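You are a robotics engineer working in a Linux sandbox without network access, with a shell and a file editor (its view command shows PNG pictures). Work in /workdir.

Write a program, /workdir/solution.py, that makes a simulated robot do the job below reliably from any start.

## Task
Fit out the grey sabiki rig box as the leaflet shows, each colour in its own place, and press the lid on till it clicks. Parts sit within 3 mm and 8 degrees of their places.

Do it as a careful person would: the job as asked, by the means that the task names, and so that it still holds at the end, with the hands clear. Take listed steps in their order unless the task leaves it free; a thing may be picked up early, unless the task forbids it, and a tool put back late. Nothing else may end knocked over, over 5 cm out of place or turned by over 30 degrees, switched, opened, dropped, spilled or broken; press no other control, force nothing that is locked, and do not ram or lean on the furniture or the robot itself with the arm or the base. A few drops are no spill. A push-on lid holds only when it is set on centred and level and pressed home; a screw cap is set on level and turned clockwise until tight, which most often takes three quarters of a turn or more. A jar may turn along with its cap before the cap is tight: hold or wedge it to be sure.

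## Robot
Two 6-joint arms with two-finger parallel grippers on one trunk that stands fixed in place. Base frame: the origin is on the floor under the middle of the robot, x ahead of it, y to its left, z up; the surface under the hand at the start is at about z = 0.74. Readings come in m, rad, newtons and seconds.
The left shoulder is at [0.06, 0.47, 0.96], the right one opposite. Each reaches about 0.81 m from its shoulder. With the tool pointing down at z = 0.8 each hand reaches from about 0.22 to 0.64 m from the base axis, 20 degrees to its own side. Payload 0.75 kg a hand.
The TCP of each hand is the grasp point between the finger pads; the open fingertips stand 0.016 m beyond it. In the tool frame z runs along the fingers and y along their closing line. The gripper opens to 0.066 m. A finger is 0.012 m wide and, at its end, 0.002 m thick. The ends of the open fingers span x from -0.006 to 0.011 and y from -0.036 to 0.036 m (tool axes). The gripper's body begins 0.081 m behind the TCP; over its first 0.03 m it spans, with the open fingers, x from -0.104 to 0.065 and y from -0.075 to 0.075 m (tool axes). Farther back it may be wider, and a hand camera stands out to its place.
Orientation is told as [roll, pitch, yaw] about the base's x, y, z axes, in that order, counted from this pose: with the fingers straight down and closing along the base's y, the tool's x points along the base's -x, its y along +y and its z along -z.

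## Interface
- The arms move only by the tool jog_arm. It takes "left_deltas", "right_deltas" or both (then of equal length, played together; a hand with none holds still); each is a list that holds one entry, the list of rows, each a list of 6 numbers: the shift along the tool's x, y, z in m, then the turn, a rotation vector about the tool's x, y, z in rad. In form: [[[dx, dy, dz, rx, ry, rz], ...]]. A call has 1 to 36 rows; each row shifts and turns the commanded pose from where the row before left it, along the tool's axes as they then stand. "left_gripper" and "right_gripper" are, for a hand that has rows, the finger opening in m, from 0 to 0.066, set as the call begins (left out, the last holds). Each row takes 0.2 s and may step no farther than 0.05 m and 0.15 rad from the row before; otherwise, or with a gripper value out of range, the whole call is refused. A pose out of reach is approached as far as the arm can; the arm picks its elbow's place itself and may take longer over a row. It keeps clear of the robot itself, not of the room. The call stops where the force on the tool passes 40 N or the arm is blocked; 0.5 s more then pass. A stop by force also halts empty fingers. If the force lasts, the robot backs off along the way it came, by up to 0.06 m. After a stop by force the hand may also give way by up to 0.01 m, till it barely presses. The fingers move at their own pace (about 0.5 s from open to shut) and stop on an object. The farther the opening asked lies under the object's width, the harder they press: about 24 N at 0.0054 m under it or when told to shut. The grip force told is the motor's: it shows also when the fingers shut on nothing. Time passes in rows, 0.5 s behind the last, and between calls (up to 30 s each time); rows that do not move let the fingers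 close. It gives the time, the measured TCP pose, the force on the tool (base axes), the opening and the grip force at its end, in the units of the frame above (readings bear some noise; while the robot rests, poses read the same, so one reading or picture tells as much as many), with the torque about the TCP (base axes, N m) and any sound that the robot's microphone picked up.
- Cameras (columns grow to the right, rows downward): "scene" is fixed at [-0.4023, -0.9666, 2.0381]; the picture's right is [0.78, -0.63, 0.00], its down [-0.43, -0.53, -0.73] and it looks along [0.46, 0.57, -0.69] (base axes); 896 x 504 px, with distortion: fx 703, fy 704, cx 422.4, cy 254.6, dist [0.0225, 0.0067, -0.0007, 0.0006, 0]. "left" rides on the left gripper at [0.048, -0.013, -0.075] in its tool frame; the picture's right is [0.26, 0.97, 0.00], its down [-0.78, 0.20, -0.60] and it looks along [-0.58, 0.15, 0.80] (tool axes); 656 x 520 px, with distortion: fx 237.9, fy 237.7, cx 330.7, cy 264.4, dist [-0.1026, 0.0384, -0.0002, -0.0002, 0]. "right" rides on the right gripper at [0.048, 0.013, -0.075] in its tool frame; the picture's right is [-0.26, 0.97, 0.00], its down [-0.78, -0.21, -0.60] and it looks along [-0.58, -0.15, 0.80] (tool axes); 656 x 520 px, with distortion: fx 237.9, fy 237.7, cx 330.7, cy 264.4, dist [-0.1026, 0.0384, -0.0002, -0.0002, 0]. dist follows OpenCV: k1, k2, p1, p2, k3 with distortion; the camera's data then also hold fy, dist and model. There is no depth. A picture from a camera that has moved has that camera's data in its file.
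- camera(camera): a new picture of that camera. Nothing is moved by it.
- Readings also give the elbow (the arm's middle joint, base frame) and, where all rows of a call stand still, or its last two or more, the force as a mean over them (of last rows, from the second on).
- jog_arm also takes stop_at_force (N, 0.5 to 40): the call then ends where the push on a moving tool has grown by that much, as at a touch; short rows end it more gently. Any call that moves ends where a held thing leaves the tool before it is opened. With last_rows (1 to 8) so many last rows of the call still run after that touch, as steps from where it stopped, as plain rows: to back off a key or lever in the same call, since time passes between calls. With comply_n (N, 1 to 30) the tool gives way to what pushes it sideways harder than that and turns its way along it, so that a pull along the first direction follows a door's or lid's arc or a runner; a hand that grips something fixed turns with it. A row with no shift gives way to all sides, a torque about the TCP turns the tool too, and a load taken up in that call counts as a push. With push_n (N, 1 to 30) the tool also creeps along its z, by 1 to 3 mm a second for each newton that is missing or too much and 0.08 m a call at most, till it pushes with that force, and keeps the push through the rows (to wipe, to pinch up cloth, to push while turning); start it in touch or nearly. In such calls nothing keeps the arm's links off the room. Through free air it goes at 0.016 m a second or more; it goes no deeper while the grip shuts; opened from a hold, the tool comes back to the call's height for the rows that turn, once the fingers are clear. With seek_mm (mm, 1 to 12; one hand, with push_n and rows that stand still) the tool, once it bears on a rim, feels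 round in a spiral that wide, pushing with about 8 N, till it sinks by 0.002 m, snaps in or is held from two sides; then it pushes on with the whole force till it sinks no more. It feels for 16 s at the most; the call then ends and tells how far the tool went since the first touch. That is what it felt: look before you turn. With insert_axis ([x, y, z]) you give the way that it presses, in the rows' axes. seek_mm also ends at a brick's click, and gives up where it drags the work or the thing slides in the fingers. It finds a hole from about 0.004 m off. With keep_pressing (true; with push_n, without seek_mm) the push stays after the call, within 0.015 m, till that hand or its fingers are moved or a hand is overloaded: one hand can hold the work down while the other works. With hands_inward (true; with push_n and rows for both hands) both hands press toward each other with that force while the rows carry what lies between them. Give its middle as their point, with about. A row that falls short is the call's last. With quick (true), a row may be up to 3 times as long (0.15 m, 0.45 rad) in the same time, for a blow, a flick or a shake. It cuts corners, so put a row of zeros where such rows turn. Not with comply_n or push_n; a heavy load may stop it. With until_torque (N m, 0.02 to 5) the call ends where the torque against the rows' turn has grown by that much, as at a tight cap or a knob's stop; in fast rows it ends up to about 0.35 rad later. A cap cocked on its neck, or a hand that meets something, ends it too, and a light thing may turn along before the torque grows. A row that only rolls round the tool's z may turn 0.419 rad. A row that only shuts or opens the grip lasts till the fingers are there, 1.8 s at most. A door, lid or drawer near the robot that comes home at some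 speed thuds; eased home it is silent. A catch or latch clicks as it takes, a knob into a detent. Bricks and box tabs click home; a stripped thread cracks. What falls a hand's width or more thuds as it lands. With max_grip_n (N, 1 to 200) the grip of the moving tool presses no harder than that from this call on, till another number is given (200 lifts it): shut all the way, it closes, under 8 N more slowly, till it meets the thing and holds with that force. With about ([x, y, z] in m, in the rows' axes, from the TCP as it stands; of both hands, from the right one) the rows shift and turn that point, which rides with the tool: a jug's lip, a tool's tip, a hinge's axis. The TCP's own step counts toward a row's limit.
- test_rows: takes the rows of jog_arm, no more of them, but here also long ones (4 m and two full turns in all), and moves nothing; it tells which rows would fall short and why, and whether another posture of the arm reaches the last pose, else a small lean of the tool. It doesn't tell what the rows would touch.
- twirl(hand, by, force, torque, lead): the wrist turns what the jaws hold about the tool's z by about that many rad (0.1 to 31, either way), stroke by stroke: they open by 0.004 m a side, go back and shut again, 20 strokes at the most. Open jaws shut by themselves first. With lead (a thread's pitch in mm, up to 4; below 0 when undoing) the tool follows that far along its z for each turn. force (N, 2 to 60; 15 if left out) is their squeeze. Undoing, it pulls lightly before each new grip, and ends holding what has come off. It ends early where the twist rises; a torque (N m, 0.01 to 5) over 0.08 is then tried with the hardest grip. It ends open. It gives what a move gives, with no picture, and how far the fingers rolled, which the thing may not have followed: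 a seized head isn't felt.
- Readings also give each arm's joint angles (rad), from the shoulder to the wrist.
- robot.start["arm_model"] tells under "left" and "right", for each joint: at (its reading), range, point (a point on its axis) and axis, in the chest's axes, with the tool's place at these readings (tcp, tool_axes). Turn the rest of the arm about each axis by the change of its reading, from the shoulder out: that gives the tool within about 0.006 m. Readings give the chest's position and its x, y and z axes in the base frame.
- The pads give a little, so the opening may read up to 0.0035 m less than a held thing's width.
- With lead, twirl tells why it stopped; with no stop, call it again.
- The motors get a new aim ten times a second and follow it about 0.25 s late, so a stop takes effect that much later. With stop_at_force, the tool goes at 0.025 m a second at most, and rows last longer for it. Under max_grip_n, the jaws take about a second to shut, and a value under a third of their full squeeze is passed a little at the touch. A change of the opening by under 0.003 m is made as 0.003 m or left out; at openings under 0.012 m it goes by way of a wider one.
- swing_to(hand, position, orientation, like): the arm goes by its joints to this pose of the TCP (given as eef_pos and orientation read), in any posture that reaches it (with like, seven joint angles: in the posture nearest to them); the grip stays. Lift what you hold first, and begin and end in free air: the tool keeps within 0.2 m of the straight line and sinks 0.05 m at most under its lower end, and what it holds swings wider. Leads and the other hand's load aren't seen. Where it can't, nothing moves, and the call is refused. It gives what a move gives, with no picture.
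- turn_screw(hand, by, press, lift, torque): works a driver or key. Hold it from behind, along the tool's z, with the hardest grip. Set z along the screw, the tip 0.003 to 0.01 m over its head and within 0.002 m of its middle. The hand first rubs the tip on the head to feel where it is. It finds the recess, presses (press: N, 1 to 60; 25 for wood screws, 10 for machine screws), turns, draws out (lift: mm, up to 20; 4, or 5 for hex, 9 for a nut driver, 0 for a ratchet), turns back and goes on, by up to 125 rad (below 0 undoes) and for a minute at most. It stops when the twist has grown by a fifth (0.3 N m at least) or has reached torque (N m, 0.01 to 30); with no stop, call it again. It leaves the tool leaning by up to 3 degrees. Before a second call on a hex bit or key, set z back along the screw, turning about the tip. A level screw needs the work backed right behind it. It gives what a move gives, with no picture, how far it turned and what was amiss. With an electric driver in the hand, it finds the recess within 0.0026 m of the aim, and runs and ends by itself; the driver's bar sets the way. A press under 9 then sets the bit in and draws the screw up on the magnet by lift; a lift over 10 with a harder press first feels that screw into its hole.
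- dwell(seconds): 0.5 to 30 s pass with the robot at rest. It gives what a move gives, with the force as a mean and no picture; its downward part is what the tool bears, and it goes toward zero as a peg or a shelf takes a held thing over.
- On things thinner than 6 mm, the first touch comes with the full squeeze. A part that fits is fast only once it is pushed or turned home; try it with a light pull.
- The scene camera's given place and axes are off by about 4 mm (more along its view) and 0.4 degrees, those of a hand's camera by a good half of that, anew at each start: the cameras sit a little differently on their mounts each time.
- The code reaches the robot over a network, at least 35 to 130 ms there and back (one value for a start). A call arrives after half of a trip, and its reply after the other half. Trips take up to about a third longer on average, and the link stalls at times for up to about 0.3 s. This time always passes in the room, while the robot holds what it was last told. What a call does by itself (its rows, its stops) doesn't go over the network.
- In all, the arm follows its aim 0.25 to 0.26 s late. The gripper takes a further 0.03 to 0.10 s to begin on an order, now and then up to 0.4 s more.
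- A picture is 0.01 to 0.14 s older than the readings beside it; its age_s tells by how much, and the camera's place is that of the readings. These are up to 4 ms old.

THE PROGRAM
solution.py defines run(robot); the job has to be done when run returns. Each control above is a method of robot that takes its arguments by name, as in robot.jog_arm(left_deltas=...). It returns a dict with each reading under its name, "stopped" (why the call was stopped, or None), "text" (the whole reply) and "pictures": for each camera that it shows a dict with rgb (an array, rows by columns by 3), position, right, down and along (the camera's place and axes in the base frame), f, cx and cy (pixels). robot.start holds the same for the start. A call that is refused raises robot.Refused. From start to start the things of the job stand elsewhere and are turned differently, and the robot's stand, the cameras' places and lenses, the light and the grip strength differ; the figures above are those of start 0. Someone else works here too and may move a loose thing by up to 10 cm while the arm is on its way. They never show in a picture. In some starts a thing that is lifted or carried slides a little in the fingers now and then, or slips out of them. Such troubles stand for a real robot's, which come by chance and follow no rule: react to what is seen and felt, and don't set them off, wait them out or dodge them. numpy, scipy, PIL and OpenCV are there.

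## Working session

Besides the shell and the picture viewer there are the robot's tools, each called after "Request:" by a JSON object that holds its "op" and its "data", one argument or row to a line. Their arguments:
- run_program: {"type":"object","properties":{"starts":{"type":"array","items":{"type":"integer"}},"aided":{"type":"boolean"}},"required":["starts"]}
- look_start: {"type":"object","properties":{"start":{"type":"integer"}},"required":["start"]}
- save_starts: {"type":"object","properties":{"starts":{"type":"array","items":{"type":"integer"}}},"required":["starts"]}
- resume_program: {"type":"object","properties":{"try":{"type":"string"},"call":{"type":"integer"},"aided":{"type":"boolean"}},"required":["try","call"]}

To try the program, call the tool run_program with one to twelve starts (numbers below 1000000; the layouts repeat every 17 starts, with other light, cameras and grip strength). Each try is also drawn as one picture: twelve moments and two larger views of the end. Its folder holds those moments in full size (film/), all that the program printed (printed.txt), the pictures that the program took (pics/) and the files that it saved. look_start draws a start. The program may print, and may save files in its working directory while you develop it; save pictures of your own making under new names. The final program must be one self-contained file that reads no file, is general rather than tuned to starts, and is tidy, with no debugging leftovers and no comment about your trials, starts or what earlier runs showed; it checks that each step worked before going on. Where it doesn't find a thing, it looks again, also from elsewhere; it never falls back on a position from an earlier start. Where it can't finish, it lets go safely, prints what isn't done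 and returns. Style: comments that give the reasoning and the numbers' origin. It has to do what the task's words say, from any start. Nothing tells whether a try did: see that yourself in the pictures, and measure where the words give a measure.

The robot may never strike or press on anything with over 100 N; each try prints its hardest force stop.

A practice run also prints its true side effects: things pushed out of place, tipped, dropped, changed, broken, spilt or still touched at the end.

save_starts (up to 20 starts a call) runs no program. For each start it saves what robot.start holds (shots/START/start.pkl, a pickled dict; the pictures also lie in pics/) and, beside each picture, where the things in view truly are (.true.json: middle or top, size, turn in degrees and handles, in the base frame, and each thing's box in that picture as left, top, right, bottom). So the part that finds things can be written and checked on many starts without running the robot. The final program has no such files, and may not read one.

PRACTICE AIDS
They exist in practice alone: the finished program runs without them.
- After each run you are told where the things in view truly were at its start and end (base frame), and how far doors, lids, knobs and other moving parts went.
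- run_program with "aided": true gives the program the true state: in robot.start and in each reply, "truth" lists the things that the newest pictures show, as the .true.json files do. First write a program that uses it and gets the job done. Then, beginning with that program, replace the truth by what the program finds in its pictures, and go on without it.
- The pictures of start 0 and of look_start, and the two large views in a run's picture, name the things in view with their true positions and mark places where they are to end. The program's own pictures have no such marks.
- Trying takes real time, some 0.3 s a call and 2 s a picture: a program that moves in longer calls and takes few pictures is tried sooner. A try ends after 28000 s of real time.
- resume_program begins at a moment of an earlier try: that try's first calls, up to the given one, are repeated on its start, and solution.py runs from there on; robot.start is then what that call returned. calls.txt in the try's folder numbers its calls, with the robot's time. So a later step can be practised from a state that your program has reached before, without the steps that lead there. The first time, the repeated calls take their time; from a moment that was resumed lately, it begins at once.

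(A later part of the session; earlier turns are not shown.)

```bash
cd /workdir && ls -la . src dev tmp runs | head -120 && cat src/10_geom.py
```

```text
.:
total 40
drwxr-xr-x  9 agent agent 4096 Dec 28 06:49 .
drwxr-xr-x 22 root  root  4096 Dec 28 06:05 ..
drwxr-xr-x  2 agent agent 4096 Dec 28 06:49 dev
drwxr-xr-x  2 agent agent 4096 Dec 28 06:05 pics
drwxr-xr-x 12 agent agent 4096 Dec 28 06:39 runs
drwxr-xr-x 19 agent agent 4096 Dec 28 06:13 shots
-rw-r--r--  1 agent agent 3793 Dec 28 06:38 solution.py
drwxr-xr-x  2 agent agent 4096 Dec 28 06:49 src
drwxr-xr-x  3 agent agent 4096 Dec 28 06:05 start0
drwxr-xr-x  2 agent agent 4096 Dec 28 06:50 tmp

dev:
total 36
drwxr-xr-x 2 agent agent 4096 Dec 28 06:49 .
drwxr-xr-x 9 agent agent 4096 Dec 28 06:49 ..
-rw-r--r-- 1 agent agent 1144 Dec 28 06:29 cam.py
-rw-r--r-- 1 agent agent 1512 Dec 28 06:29 kin.py
-rw-r--r-- 1 agent agent 4852 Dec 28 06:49 model0.py
-rw-r--r-- 1 agent agent  999 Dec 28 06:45 ortho.py
-rw-r--r-- 1 agent agent 1068 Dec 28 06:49 reg.py
-rw-r--r-- 1 agent agent  909 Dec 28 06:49 util.py

runs:
total 48
drwxr-xr-x 12 agent agent 4096 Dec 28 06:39 .
drwxr-xr-x  9 agent agent 4096 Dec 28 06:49 ..
drwxr-xr-x  3 agent agent 4096 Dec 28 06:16 002_start1
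drwxr-xr-x  4 agent agent 4096 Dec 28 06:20 003_start5
drwxr-xr-x  4 agent agent 4096 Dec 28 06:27 004_start13
drwxr-xr-x  4 agent agent 4096 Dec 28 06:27 004_start16
drwxr-xr-x  4 agent agent 4096 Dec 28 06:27 004_start2
drwxr-xr-x  4 agent agent 4096 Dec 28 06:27 004_start5
drwxr-xr-x  4 agent agent 4096 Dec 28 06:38 005_start13
drwxr-xr-x  4 agent agent 4096 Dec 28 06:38 005_start16
drwxr-xr-x  4 agent agent 4096 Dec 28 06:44 006_start13
drwxr-xr-x  4 agent agent 4096 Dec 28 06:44 006_start16

src:
total 32
drwxr-xr-x 2 agent agent  4096 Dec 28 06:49 .
drwxr-xr-x 9 agent agent  4096 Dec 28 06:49 ..
-rw-r--r-- 1 agent agent  7435 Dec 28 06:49 10_geom.py
-rw-r--r-- 1 agent agent 13090 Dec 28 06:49 20_vision.py

tmp:
total 137432
drwxr-xr-x 2 agent agent     4096 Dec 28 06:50 .
drwxr-xr-x 9 agent agent     4096 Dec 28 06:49 ..
-rw-r--r-- 1 agent agent  1565885 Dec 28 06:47 a.png
-rw-r--r-- 1 agent agent     2859 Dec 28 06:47 a.py
-rw-r--r-- 1 agent agent  1600597 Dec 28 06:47 b.png
-rw-r--r-- 1 agent agent      570 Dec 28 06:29 ba.pkl
-rw-r--r-- 1 agent agent     2550 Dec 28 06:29 ba.py
-rw-r--r-- 1 agent agent  1457189 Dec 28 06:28 c.png
-rw-r--r-- 1 agent agent     2906 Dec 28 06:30 explib.py
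-rw-r--r-- 1 agent agent  2793213 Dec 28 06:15 m_left0.png
-rw-r--r-- 1 agent agent  2501628 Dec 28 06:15 m_left1.png
-rw-r--r-- 1 agent agent  2208124 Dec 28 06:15 m_left2.png
-rw-r--r-- 1 agent agent  2593923 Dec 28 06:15 m_right0.png
-rw-r--r-- 1 agent agent  2826992 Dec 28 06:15 m_right1.png
-rw-r--r-- 1 agent agent  2362223 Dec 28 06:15 m_right2.png
-rw-r--r-- 1 agent agent  1997348 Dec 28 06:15 m_scene0.png
-rw-r--r-- 1 agent agent  2029973 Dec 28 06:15 m_scene1.png
-rw-r--r-- 1 agent agent  1784185 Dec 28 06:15 m_scene2.png
-rw-r--r-- 1 agent agent      516 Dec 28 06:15 mont.py
-rw-r--r-- 1 agent agent     2987 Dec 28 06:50 o16.txt
-rw-r--r-- 1 agent agent 57466730 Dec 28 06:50 reg_005_start13.pkl
-rw-r--r-- 1 agent agent 57466862 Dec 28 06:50 reg_005_start16.pkl
-rw-r--r-- 1 agent agent     4362 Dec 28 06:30 survey.py
-rw-r--r-- 1 agent agent      836 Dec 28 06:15 tab.py
-rw-r--r-- 1 agent agent      784 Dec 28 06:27 v.py
-rw-r--r-- 1 agent agent      808 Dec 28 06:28 z.py
import itertools

import cv2
import numpy as np
from scipy.spatial.transform import Rotation

# ------------------------------------------------------------------ poses
# Lengths are millimetres and poses are 4 x 4 matrices throughout.

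X, Y, Z = np.eye(3)
DEG = np.pi / 180


def unit(v):
    v = np.asarray(v, float)
    return v / np.maximum(np.linalg.norm(v, axis=-1, keepdims=True), 1e-12)


def rotation(vector):
    angle = np.linalg.norm(vector)
    if angle < 1e-12:
        return np.eye(3)
    x, y, z = np.asarray(vector) / angle
    k = np.array([[0, -z, y], [z, 0, -x], [-y, x, 0]])
    return np.eye(3) + np.sin(angle) * k + (1 - np.cos(angle)) * k @ k


def rotvec(matrix):
    return Rotation.from_matrix(matrix[:3, :3]).as_rotvec()


def pose(position=(0, 0, 0), axes=np.eye(3)):
    result = np.eye(4)
    result[:3, :3], result[:3, 3] = axes, position
    return result


def turn(vector):
    return pose(axes=rotation(vector))


def inverse(t):
    return pose(-t[:3, :3].T @ t[:3, 3], t[:3, :3].T)


def carry(t, points):
    return np.asarray(points, float) @ t[:3, :3].T + t[:3, 3]


def squared_up(axes):
    u, _, vt = np.linalg.svd(axes)
    return u @ vt


def nudged(t, step):
    """The pose shifted by step[:3] and turned about its own origin by step[3:], both in outer axes."""
    return pose(t[:3, 3] + step[:3], rotation(step[3:]) @ t[:3, :3])


def difference(a, b):
    """The step that nudges pose b onto pose a."""
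    return np.r_[a[:3, 3] - b[:3, 3], rotvec(a[:3, :3] @ b[:3, :3].T)]


def raised(t, height):
    return pose(t[:3, 3] + height * Z, t[:3, :3])


def spread(shift, angle, axes=np.eye(3)):
    """Covariance of a step from standard deviations (mm, degrees) along the given axes."""
    sd = np.r_[np.broadcast_to(shift, 3), np.broadcast_to(angle, 3) * DEG]
    both = np.kron(np.eye(2), axes[:3, :3])
    return both @ np.diag(sd ** 2) @ both.T


# ------------------------------------------------------------------ shapes

class Solid:
    """A convex solid lofted through rings of corners, with points strewn along its edges."""

    SPACING = 1.5

    def __init__(self, rings, colour, smooth=False, drawn=True):
        v = np.array(rings, float)
        k, n = v.shape[:2]
        w = np.roll(v, -1, 1)
        sides = np.cross(w[1:] - v[:-1], v[1:] - w[:-1]).reshape(-1, 3)
        caps = np.cross(v[[0, -1]], w[[0, -1]]).sum(1)
        normals = unit(np.vstack([sides, caps]))
        on_face = np.vstack([((v[1:] + w[1:] + v[:-1] + w[:-1]) / 4).reshape(-1, 3), v[[0, -1]].mean(1)])
        self.corners = v.reshape(-1, 3)
        self.centre = self.corners.mean(0)
        self.radius = np.linalg.norm(self.corners - self.centre, axis=1).max()
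        self.normals = normals * np.sign(((on_face - self.centre) * normals).sum(1))[:, None]
        self.offsets = (self.normals * on_face).sum(1)
        self.colour, self.drawn = np.array(colour, float), drawn

        side = np.arange((k - 1) * n).reshape(k - 1, n)
        layers = np.vstack([np.full(n, side.size), side, np.full(n, side.size + 1)])
        start = np.vstack([v.reshape(-1, 3), v[:-1].reshape(-1, 3)])
        run = np.vstack([w.reshape(-1, 3), v[1:].reshape(-1, 3)]) - start
        faces = np.array([np.r_[layers[:-1].ravel(), side.ravel()],
                          np.r_[layers[1:].ravel(), np.roll(side, 1, 1).ravel()]])
        # The facets of a round solid meet in edges that show only as its outline.
        sharp = np.r_[np.ones(k * n, bool), np.full(side.size, not smooth)]
        length = np.linalg.norm(run, axis=1)
        # Rounded to whole millimetres first, so that equal edges get equal counts.
        count = np.where(length < 0.3, 0, np.ceil(np.round(length + 0.26) / self.SPACING).clip(1)).astype(int)
        count = getattr(Solid, 'freeze', lambda c: c)(count)
        edge = np.repeat(np.arange(len(run)), count)
        share = (np.arange(len(edge)) - np.repeat(np.cumsum(count) - count, count) + 0.5) / count[edge]
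        self.edge_points = start[edge] + share[:, None] * run[edge]
        self.edge_runs = run[edge] / count[edge, None]
        self.edge_normals = self.normals[faces[:, edge]]
        self.edge_sharp = sharp[edge]


def block(xs, ys, zs, colour, **options):
    ring = [(xs[0], ys[0]), (xs[1], ys[0]), (xs[1], ys[1]), (xs[0], ys[1])]
    return Solid([[(x, y, z) for x, y in ring] for z in zs], colour, **options)


def lathe(profile, colour, at=(0, 0), facets=32):
    """A solid of revolution about z; the profile is a list of (radius, z)."""
    angles = np.arange(facets) * 2 * np.pi / facets
    grow = 2 / (1 + np.cos(np.pi / facets))      # the facets straddle the true circle
    return Solid([np.c_[at[0] + r * grow * np.cos(angles), at[1] + r * grow * np.sin(angles), np.full(facets, z)]
                  for r, z in profile], colour, smooth=True)


def spot(radius, at, z, colour):
    """A round mark on a level face: a screw head, or the mouth of a hole."""
    return lathe([(radius, z - 1), (radius, z + 0.05)], colour, at, facets=24)


class Shape:
    """A rigid group of solids."""

    def __init__(self, solids):
        self.solids = solids
        drawn = [s for s in solids if s.drawn]
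        self.points = np.vstack([s.edge_points for s in drawn])
        self.runs = np.vstack([s.edge_runs for s in drawn])
        self.normals = np.concatenate([s.edge_normals for s in drawn], 1)
        self.sharp = np.concatenate([s.edge_sharp for s in drawn])
        self.lots = np.arange(len(self.points)) * 0.618034 % 1     # evenly spread, for thinning out
        self.centres = np.array([s.centre for s in solids])
        self.radii = np.array([s.radius for s in solids])
        self.corners = np.vstack([s.corners for s in solids])
        self.radius = np.linalg.norm(self.corners, axis=1).max()


class Body:
    """A shape at a pose."""

    def __init__(self, shape, where=np.eye(4)):
        self.shape, self.pose = shape, where


def cast(bodies, eye, rays):
    """Distance, shaded colour and body index of what each unit ray from the eye meets first."""
    depth = np.full(len(rays), np.inf)
    colour = np.tile(np.array(BACKGROUND, float), (len(rays), 1))
    owner = np.full(len(rays), -1)
    for index, body in enumerate(bodies):
        shape, origin, local = body.shape, carry(inverse(body.pose), eye), rays @ body.pose[:3, :3]
        toward = shape.centres - origin
        ahead = toward @ local.T
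        near = (ahead ** 2 >= ((toward ** 2).sum(1) - shape.radii ** 2)[:, None]) & (ahead > -shape.radii[:, None])
        for solid, candidates in zip(shape.solids, near):
            rows = np.flatnonzero(candidates)
            if not len(rows):
                continue
            slope = solid.normals @ local[rows].T
            reach = (solid.offsets - solid.normals @ origin)[:, None] / np.where(slope == 0, 1e-12, slope)
            entries = np.where(slope < 0, reach, -np.inf)
            entry = entries.max(0)
            hit = (entry > 0) & (entry < np.where(slope < 0, np.inf, reach).min(0)) & (entry < depth[rows])
            rows = rows[hit]
            up = solid.normals[entries[:, hit].argmax(0)] @ body.pose[2, :3]
            depth[rows], owner[rows] = entry[hit], index
            # The light comes from above: upright faces show about 0.65 of a level face's brightness.
            colour[rows] = solid.colour * (0.65 + 0.35 * up.clip(-0.4, 1))[:, None]
    return depth, colour, owner
```

```bash
cd /workdir && cat src/20_vision.py && cat dev/util.py && cat dev/model0.py && cat dev/reg.py
```

```text
# ------------------------------------------------------------------ pictures

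class View:
    """A picture with its lens and the pose of its camera (columns: right, down, along)."""

    def __init__(self, picture):
        self.rgb = np.asarray(picture["rgb"])[:, :, :3].astype(np.float32)
        self.size = np.array(self.rgb.shape[1::-1])
        self.focal = np.array([picture["f"], picture.get("fy", picture["f"])])
        self.middle = np.array([picture["cx"], picture["cy"]])
        self.lens = np.array(picture.get("dist", np.zeros(5)), float)
        axes = np.array([picture["right"], picture["down"], picture["along"]], float).T
        self.told = pose(1000 * np.array(picture["position"]), squared_up(axes))
        self.pose = self.told
        self._slopes = {}

    @property
    def eye(self):
        return self.pose[:3, 3]

    def _distort(self, flat):
        k1, k2, p1, p2, k3 = self.lens
        x, y = flat[..., 0], flat[..., 1]
        r = x * x + y * y
        gain = 1 + r * (k1 + r * (k2 + r * k3))
        return np.stack([x * gain + 2 * p1 * x * y + p2 * (r + 2 * x * x),
                         y * gain + p1 * (r + 2 * y * y) + 2 * p2 * x * y], -1)

    def pixels(self, points):
        local = (points - self.eye) @ self.pose[:3, :3]
        return self._distort(local[..., :2] / np.maximum(local[..., 2:], 1.0)) * self.focal + self.middle

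    def rays(self, pixels):
        seen = (np.asarray(pixels, float) - self.middle) / self.focal
        flat = seen.copy()
        for _ in range(12):
            flat += 0.8 * (seen - self._distort(flat))
        return unit(np.concatenate([flat, np.ones_like(flat[..., :1])], -1) @ self.pose[:3, :3].T)

    def at_height(self, pixels, z):
        rays = self.rays(pixels)
        return self.eye + rays * (z - self.eye[2]) / np.minimum(rays[..., 2:], -1e-6)

    def shows(self, pixels, margin=3):
        return ((pixels > margin) & (pixels < self.size - 1 - margin)).all(-1)

    def colours(self, pixels):
        return lookup(self.rgb, pixels)

    def slopes(self, blur):
        """Gradients in x and y of the blurred picture, and that picture (9 channels)."""
        if blur not in self._slopes:
            soft = cv2.GaussianBlur(self.rgb, (0, 0), blur)
            self._slopes[blur] = [cv2.Sobel(soft, -1, 1, 0, scale=0.125), cv2.Sobel(soft, -1, 0, 1, scale=0.125), soft]
        return self._slopes[blur]


def lookup(image, pixels):
    """Bilinear samples of an image at pixel positions of any shape."""
    pixels = np.asarray(pixels, np.float32)
    flat = pixels.reshape(-1, 2)
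    padded = np.zeros((len(flat) // 512 * 512 + 512, 2), np.float32)
    padded[:len(flat)] = flat
    found = cv2.remap(image, padded.reshape(-1, 512, 2), None, cv2.INTER_LINEAR, borderMode=cv2.BORDER_REPLICATE)
    return found.reshape(len(padded), -1)[:len(flat)].reshape(pixels.shape[:-1] + image.shape[2:])


DARK = 12.0     # grey levels added before ratios are taken, so that grain in the shadows is no edge


class Edges:
    """The visible edge points of some bodies, each with the change of colour expected across it.

    Colour changes are ratios, so they hold under any brightness and colour cast.
    """

    def __init__(self, view, bodies, others, most=1200, side=1.2, shun=()):
        points, runs, lots, source = [], [], [], []
        for index, body in enumerate(bodies):
            shape = body.shape
            facing = ((carry(inverse(body.pose), view.eye) - shape.points) * shape.normals).sum(-1) > 0
            rows = np.flatnonzero((facing[0] != facing[1]) | (facing[0] & shape.sharp))
            points.append(carry(body.pose, shape.points[rows]))
            runs.append(shape.runs[rows] @ body.pose[:3, :3].T)
            lots.append(shape.lots[rows])
            source.append(np.c_[np.full(len(rows), index), rows])
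        points, runs, lots, source = map(np.concatenate, (points, runs, lots, source))
        pixels = view.pixels(points)
        along = view.pixels(points + runs) - pixels
        length = np.linalg.norm(along, axis=1)
        inside = view.shows(pixels) & ((points - view.eye) @ view.pose[:3, 2] > 10)
        # About one point in 2 px is all that holds news; about half of those picked turn out hidden.
        pitch = max(2.0, np.minimum(length[inside], 8).sum() / (2 * most))
        rows = np.flatnonzero(inside & (lots < length / pitch))
        everything = list(bodies) + list(others) + list(shun)
        distance = np.linalg.norm(points[rows] - view.eye, axis=1)
        rows = rows[cast(everything, view.eye, unit(points[rows] - view.eye))[0] > distance - 0.4]
        across = unit(along[rows])[:, ::-1] * [1, -1]
        _, colour, _ = cast(everything, view.eye, view.rays(
            np.concatenate([pixels[rows] + side * across, pixels[rows] - side * across])))
        change = np.subtract(*np.split(np.log(colour + DARK), 2))
        size = np.linalg.norm(change, axis=1)
        keep = size > 0.12
        if shun:
            # Beside a finger the finger's own outline would be taken for the edge.
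            probes = np.concatenate([pixels[rows] + (side + 3) * across, pixels[rows] - (side + 3) * across])
            keep &= (cast(shun, view.eye, view.rays(probes))[2] < 0).reshape(2, -1).all(0)
        rows = rows[keep]
        self.points, self.runs, self.source = points[rows], runs[rows], source[rows]
        self.change, self.size = unit(change[keep]), size[keep]

    def __len__(self):
        return len(self.points)

    def in_picture(self, view, motion, pivot):
        """Pixels, their derivatives by a step about the pivot, and the directions across the edges."""
        points = carry(motion, self.points)
        pixels = view.pixels(points)
        by_shift = np.stack([view.pixels(points + 0.1 * axis) - pixels for axis in (X, Y, Z)], -1) / 0.1
        by_turn = np.cross((points - pivot)[:, None], by_shift)
        across = unit(np.einsum("nij,nj->ni", by_shift, self.runs @ motion[:3, :3].T))[:, ::-1] * [1, -1]
        return pixels, np.concatenate([by_shift, by_turn], -1), across

    def response(self, view, pixels, across, blur):
        """How much the picture at pixels (points x trials x 2) looks like each edge, from 0 to 1, and the raw slope."""
        gx, gy, soft = (lookup(image, pixels) for image in view.slopes(blur))
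        nx, ny = across.T.astype(np.float32)[:, :, None, None]
        slope = gx * nx + gy * ny
        change = self.change[:, :, None].astype(np.float32)
        scale = 2.5 * np.hypot(blur, 0.8) / (soft + DARK)       # from the slope at a blurred step to its height
        height = slope * scale
        wanted = (height @ change)[..., 0]
        total = (height ** 2 + ((gy * nx - gx * ny) * scale) ** 2).sum(-1)
        # An edge of another direction or another colour change counts for little.
        strength = np.maximum(wanted, 0) ** 3 / (total + 1e-4)
        half = np.minimum(0.25 * self.size, 0.25)[:, None]
        return strength ** 2 / (strength ** 2 + half ** 2) * view.shows(pixels, 1), (slope @ change)[..., 0]

    def candidates(self, view, pixels, across, reach, blur):
        """Offsets (px) and strengths of the three best edges within reach across each point."""
        pitch = max(1.0, blur / 1.5)
        offsets = np.arange(-np.ceil(reach / pitch) - 1, np.ceil(reach / pitch) + 2) * pitch
        strength, slope = self.response(view, pixels[:, None] + offsets[:, None] * across[:, None], across, blur)
        before, here, after = slope[:, :-2], slope[:, 1:-1], slope[:, 2:]
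        strength = strength[:, 1:-1] * ((here > before) & (here >= after))
        place = offsets[1:-1] + 0.5 * pitch * (before - after) / np.minimum(before + after - 2 * here, -1e-6)
        best = np.argsort(-strength, axis=1)[:, :3]
        return np.take_along_axis(place, best, 1).clip(-99, 99), np.take_along_axis(strength, best, 1)


class Match:
    """Outcome of a fit: the pose, its covariance, and the share of the expected edges that was seen."""

    def __init__(self, where, cov, score, count):
        self.pose, self.cov, self.score, self.count = where, cov, score, count


def rough_steps(view, edges, pivot, cov, blurs, keep):
    """The best few steps from a random search within the covariance, narrowed down blur by blur."""
    random = np.random.default_rng(0)
    values, vectors = np.linalg.eigh(cov)
    root = vectors * np.sqrt(values.clip(0))
    pixels, slopes, across = edges.in_picture(view, np.eye(4), pivot)
    moves = (slopes @ root).astype(np.float32)
    sway = np.sqrt((moves ** 2).sum(1).mean(0)) + 1e-6          # px moved per standard deviation
    trials = random.normal(size=(900, 6))
    trials[0] = 0
    for blur in blurs:
        places = pixels[:, None].astype(np.float32) + (moves @ trials.T.astype(np.float32)).transpose(0, 2, 1)
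        score = edges.response(view, places, across, blur)[0].mean(0) - 0.004 * (trials ** 2).sum(1)
        ranked = trials[np.argsort(-score)]
        best = []
        for trial in ranked[:200]:
            if len(best) < 6 and all(np.linalg.norm((trial - b) * sway) > 1.5 * blur for b in best):
                best.append(trial)
        jitter = random.normal(size=(len(best), 60, 6)) * np.minimum(0.6 * blur / sway, 0.6)
        jitter[:, 0] = 0
        trials = (np.array(best)[:, None] + jitter).reshape(-1, 6)
    return [root @ b for b in best[:keep]]


def refine(view, edges, frame, step, cov, reaches, prior=None):
    """Fit the pose of a frame that carries the edges, starting a step away from it."""
    information = np.linalg.inv(cov)
    prior = frame if prior is None else prior
    now = nudged(frame, step)
    normal, score = information, 0.0
    if len(edges) < 8:
        return Match(now, cov, score, len(edges))
    for reach in reaches:
        pixels, slopes, across = edges.in_picture(view, now @ inverse(frame), now[:3, 3])
        jacobian = np.einsum("ni,nij->nj", across, slopes)
        place, strength = edges.candidates(view, pixels, across, reach, 0.8 if reach < 7 else 1.5)
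        off, step = difference(now, prior), np.zeros(6)
        for width in np.geomspace(reach / 2, max(reach / 5, 0.7), 6):
            miss = place - (jacobian @ step)[:, None]
            weight = strength * np.exp(-0.5 * (miss / width) ** 2)
            weight /= weight.sum(1, keepdims=True) + 0.25
            # Neighbouring points share their errors: together they count as 1 px each, not a fraction.
            scale = 1 / max(width, 1.0) ** 2
            normal = information + scale * jacobian.T @ (weight.sum(1)[:, None] * jacobian)
            step = np.linalg.solve(normal, scale * jacobian.T @ (weight * place).sum(1) - information @ off)
        score = (strength * np.exp(-0.5 * (place - (jacobian @ step)[:, None]) ** 2)).max(1).mean()
        now = nudged(now, step)
    return Match(now, np.linalg.inv(normal), score, len(edges))


def sway_px(view, edges, pivot, cov):
    """How far the edges may lie off in the picture (root mean square, px)."""
    slopes = edges.in_picture(view, np.eye(4), pivot)[1]
    return np.sqrt(np.einsum("nij,jk,nik->n", slopes, cov, slopes).mean())


def align(view, bodies, others, frame, cov, shun=(), most=1000):
    """Match of the frame that carries the bodies; the bodies themselves are left where they are."""
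    edges = Edges(view, bodies, others, most // 2, shun=shun)
    if len(edges) < 8:
        return Match(frame, cov, 0.0, 0)
    sway = sway_px(view, edges, frame[:3, 3], cov)
    steps = [np.zeros(6)]
    if sway > 3:
        blurs = [blur for blur in (8.0, 5.0, 3.0, 1.5) if blur < sway / 2.5] or [1.5]
        coarse = Edges(view, bodies, others, 200, side=max(blurs[0] / 1.5, 1.2), shun=shun)
        if len(coarse) >= 8:
            steps += rough_steps(view, coarse, frame[:3, 3], cov, blurs + [1.5], 3)
    reaches = (8, 4) if sway > 3 else (5,)
    best = max((refine(view, edges, frame, step, cov, reaches) for step in steps), key=lambda m: m.score)
    return best


def fit_body(view, body, others, cov, shun=()):
    """Match of one body near its pose."""
    rough = align(view, [body], others, body.pose, cov, shun)
    edges = Edges(view, [Body(body.shape, rough.pose)], others, shun=shun)
    return refine(view, edges, rough.pose, np.zeros(6), cov, (4, 2.5), prior=body.pose)


def fit_camera(view, bodies, others, frame, cov, shun=()):
    """Correct the view's pose by bodies that are known to stand still.

    The camera rides on the frame, as do the shunned bodies (the fingers and what they hold);
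    all are moved. Returns the match of the frame.
    """
    def ride(world_motion):
        back = inverse(world_motion)
        view.pose = back @ view.pose
        for body in shun:
            body.pose = back @ body.pose
        return back

    now = ride(align(view, bodies, others, frame, cov, shun).pose @ inverse(frame)) @ frame
    edges = Edges(view, bodies, others, 1500, shun=shun)
    match = refine(view, edges, now, np.zeros(6), cov, (4, 2.5), prior=now @ inverse(frame) @ now)
    match.pose = ride(match.pose @ inverse(now)) @ now
    return match


import sys,pickle,json,glob,os,time
for f in ['src/10_geom.py','src/20_vision.py']: exec(open(f).read())
np.set_printoptions(suppress=True,linewidth=200,precision=2)
R0=np.diag([-1.,1,-1])
def mount(h):
    s=1 if h=='left' else -1
    return pose((47.6,-s*12.6,-74.8),squared_up(np.array([[s*.256,.9667,0],[-.7758,s*.2053,-.5966],[-.5768,s*.1527,.8026]]).T))
def draw(view,edges,sc=2,g=0.7,im=None,col=(0,255,0)):
    if im is None: im=(cv2.resize(view.rgb[:,:,::-1]/255,None,fx=sc,fy=sc,interpolation=cv2.INTER_CUBIC).clip(0,1)**g*255).astype(np.uint8)
    for u in view.pixels(edges.points): 
        x,y=np.round((u+.5)*sc-.5).astype(int);im[max(y,0):y+2,max(x,0):x+2]=col
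    return im
def truth(st):
    seen={}
    for c in ['scene','right','left']:
        for t in json.load(open(f'shots/{st}/pics/000_{c}.true.json'))['things']: seen[(t['name'],tuple(t['centre']))]=t
    return list(seen.values())
BACKGROUND=(150,140,130);TABLE=(108,122,98);BOARD=(222,176,122);GREY=(100,98,96);FLOOR=(72,70,68);WOOD=(178,126,80);BRASS=(235,195,110);BLACK=(30,27,25)
D=dict(bx0=-197,bx1=101,by0=-380,by1=374,
 hx=53,hy=115,sh=16.2,lx=50.8,ly=112.3,lix=48.2,liy=109.7,lz=23,fl=3,
 r_in=8.2,r_top=9.2,r_out=11,r_z=16,r_c=12,r_x0=-5,
 gx=-12.5,g_in=1.9,g_top=2.7,g_out=4.4,g_z=9,g_c=6,
 s1=5.5,s2=-70.5,s_in=1.9,s_top=2.7,s_out=4.6,s_z=14.5,s_c=11,s_x1=-15,
 rx=-32,ry1=-16,ry2=-48.3,ro=14.5,ri=12,rz=14.5,
 e1=104.5,e1z=14.5,e2=-106,e2z=14.5,p_y=106,p_z=21,
 c_w=12,c_l=25,c_z=8.3,c_g=0.4,c_s=16,c_r=3,
 wx=-15,w_y0=134,w_y1=372,w_hx=32,w_ix=27,w_z=18,w_in=8.2,w_out=12,w_rz=18,
 kx=-155,ky=250,k_hx=14,k_hy=81,k_z=10,
 dx=-140,d_hx=17,d_in=2,d_out=7,d_z=10,
 ldx=80,ld_y=80,ld_h=15,ld_in=2,ld_out=7,ld_z=10,ld_c=-250)
def rib(axis,at,side,run,near,top,far,z0,zc,z1,colour):
    prof=[(near,z0),(far,z0),(far,z1),(top,z1),(near,zc)]
    return Solid([[((r,at+side*u,z) if axis=='x' else (at+side*u,r,z)) for u,z in prof] for r in run],colour)
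def kit(D):
    d=type('D',(),D)
    S=[block((-245,500),(-900,700),(-40,-18),TABLE,drawn=False),block((d.bx0,d.bx1),(d.by0,d.by1),(-18,0),BOARD)]
    S.append(block((-d.lix,d.lix),(-d.liy,d.liy),(0,d.fl),FLOOR,drawn=False))
    for s in(-1,1):
        S+=[block((s*d.lix,s*d.hx),(-d.hy,d.hy),(0,d.sh),GREY),block((-d.hx,d.hx),(s*d.liy,s*d.hy),(0,d.sh),GREY),
            block((s*d.lix,s*d.lx),(-d.ly,d.ly),(d.sh,d.lz),GREY),block((-d.lx,d.lx),(s*d.liy,s*d.ly),(d.sh,d.lz),GREY)]
        S+=[rib('x',y,s,(d.r_x0,d.lix),d.r_in,d.r_top,d.r_out,d.fl,d.r_c,d.r_z,GREY) for y in range(-90,91,30)]
        S.append(rib('y',d.gx,s,(-d.liy,d.liy),d.g_in,d.g_top,d.g_out,d.fl,d.g_c,d.g_z,GREY))
        S+=[rib('y',d.gx,s,(e*d.p_y,e*d.liy),d.g_in,d.g_top,d.g_out,d.fl,d.p_z-3,d.p_z,GREY) for e in(-1,1)]
        S+=[rib('x',y,s,(-d.lix,d.s_x1),d.s_in,d.s_top,d.s_out,d.fl,d.s_c,d.s_z,GREY) for y in(d.s1,d.s2)]
        a,b=d.hx+d.c_g,d.hy+d.c_g
        S+=[block((s*a,s*(a+d.c_w)),(-d.c_l,d.c_l),(0,d.c_z),WOOD),block((-d.c_l,d.c_l),(s*b,s*(b+d.c_w)),(0,d.c_z),WOOD)]
        for e in(-1,1): S+=[spot(d.c_r,(s*(a+d.c_w/2),e*d.c_s),d.c_z,BRASS),spot(d.c_r,(e*d.c_s,s*(b+d.c_w/2)),d.c_z,BRASS)]
        S.append(block((d.wx+s*d.w_ix,d.wx+s*d.w_hx),(253-d.w_out-102,253+d.w_out+102),(0,d.w_z),WOOD))
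        S+=[block((d.wx-d.w_ix,d.wx+d.w_ix),(y+s*d.w_in,y+s*d.w_out),(0,d.w_rz),WOOD) for y in range(151,356,34)]
        S+=[block((d.dx-d.d_hx,d.dx+d.d_hx),(y+s*d.d_in,y+s*d.d_out),(0,d.d_z),WOOD) for y in(-20,-65)]
        S+=[block((d.ldx+s*d.ld_in,d.ldx+s*d.ld_out),(d.ld_c+e*d.ld_y-d.ld_h,d.ld_c+e*d.ld_y+d.ld_h),(0,d.ld_z),WOOD) for e in(-1,1)]
    for y in(d.ry1,d.ry2): S+=[lathe([(d.ro,d.fl),(d.ro,d.rz)],GREY,(d.rx,y)),spot(d.ri,(d.rx,y),d.rz,(60,58,56))]
    S+=[block((-d.lix,d.gx-d.g_out),(d.e1,d.liy),(d.fl,d.e1z),GREY),block((-d.lix,d.gx-d.g_out),(d.e2,-d.liy),(d.fl,d.e2z),GREY)]
    S.append(block((d.kx-d.k_hx,d.kx+d.k_hx),(d.ky-d.k_hy,d.ky+d.k_hy),(0,d.k_z),WOOD))
    return Shape(S)
def finger(s):
    def ring(z,x0,x1,y0,y1): return [(x0,s*y0,z),(x1,s*y0,z),(x1,s*y1,z),(x0,s*y1,z)]
    return Shape([Solid([ring(17.3,-1,7.3,0,2.6),ring(-52,-27,22.2,7.4,30.3)],BLACK),
      Solid([ring(-38,-20,19,5.5,26),ring(-50,-26,28,6,33),ring(-85,-26,28,6,33)],BLACK,drawn=False)])
FING={s:finger(s) for s in(-1,1)}
def fingers(tool,gap): return [Body(FING[s],tool@pose((0,s*gap/2,0))) for s in(-1,1)]
WCOL=dict(yellow=(225,190,45),blue=(40,85,165),red=(190,45,40),purple=(115,65,160),green=(50,135,65),orange=(235,115,40),teal=(25,130,130))
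P=dict(w_r=26.3,w_t=7.5,w_f=3.2,w_core=24.5,t_r=10.6,t_cr=11,t_h=47,t_ch=10)
def winder(c,P): return Shape([lathe([(P['w_r'],s*P['w_f']),(P['w_r'],s*P['w_t'])],c,facets=48) for s in(-1,1)]+[lathe([(P['w_core'],-P['w_f']),(P['w_core'],P['w_f'])],(185,180,160))])
def tube(c,P): return Shape([lathe([(P['t_r'],0),(P['t_r'],P['t_h']-P['t_ch'])],c),lathe([(P['t_cr'],P['t_h']-P['t_ch']),(P['t_cr'],P['t_h'])],c)])
def sinker(r): return Shape([lathe([(r,0),(r,34),(r*.4,39)],(95,92,92))])
WHITE=(240,235,225)
def parts(truth):
    B={}
    for i,(n,c) in enumerate(WCOL.items()): B[n]=Body(winder(c,P),pose((-15,151+34*i,26.3),rotation(X*np.pi/2)))
    for t in truth:
        n=t['name'];p=np.array(t['centre'])*1000-(480,10,758);R=rotation(Z*t['yaw']*DEG)
        if 'sinker' in n and 'rack' not in n: B[n]=Body(sinker(t['size'][0]*500),pose((p[0],p[1],3)))
        elif 'tube' in n and t['tilt']==0: B[n]=Body(tube((130,205,70) if 'green' in n else (240,130,155),P),pose((p[0],p[1],p[2]-23.3)))
        elif 'rack' in n or 'divider' in n or 'carton' in n:
            h=np.array(t['size'])*500
            B[n+str(round(p[1]))]=Body(Shape([block((-h[0],h[0]),(-h[1],h[1]),(-h[2],h[2]),(225,198,140) if 'rack' in n else WHITE if 'div' in n else (135,85,60))]),pose(p,R))
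    return B
exec(open('dev/util.py').read());exec(open('dev/model0.py').read())
if os.path.exists('dev/D.json'): D.update(json.load(open('dev/D.json')))
K=Body(kit(D));print(len(K.shape.points))
run=sys.argv[1];st=int(run.split('start')[1]);B=parts(truth(st))
L=pickle.load(open(f'runs/{run}/log.pkl','rb'));out=[]
W=pose((-480,-10,-758));last={}
for i,r in enumerate(L):
    if not r['pictures']: continue
    h=r['cmd'][0];v=View(r['pictures'][h]);t=time.time()
    told=W@v.told@inverse(mount(h));best=None
    for pri in [np.zeros(6)]+([last[h]] if h in last else []):
        tool=nudged(told,pri);v.pose=tool@mount(h);F=fingers(tool,r[h+'_finger_gap']*1000)
        m=fit_camera(v,[K]+list(B.values()),[],tool,spread(5,2.5),F)
        if best is None or m.score>best.score: best=m
    m=best;e=difference(m.pose,told)
    if m.score>0.3: last[h]=e
    print(i,h[0],'%.2f'%m.score,m.count,e[:3].round(1),(e[3:]/DEG).round(1),'%.1fs'%(time.time()-t))
    out.append(dict(i=i,h=h,tool=m.pose,told=told,score=m.score,r=r,st=st))
pickle.dump(out,open(f'tmp/reg_{run}.pkl','wb'))
```

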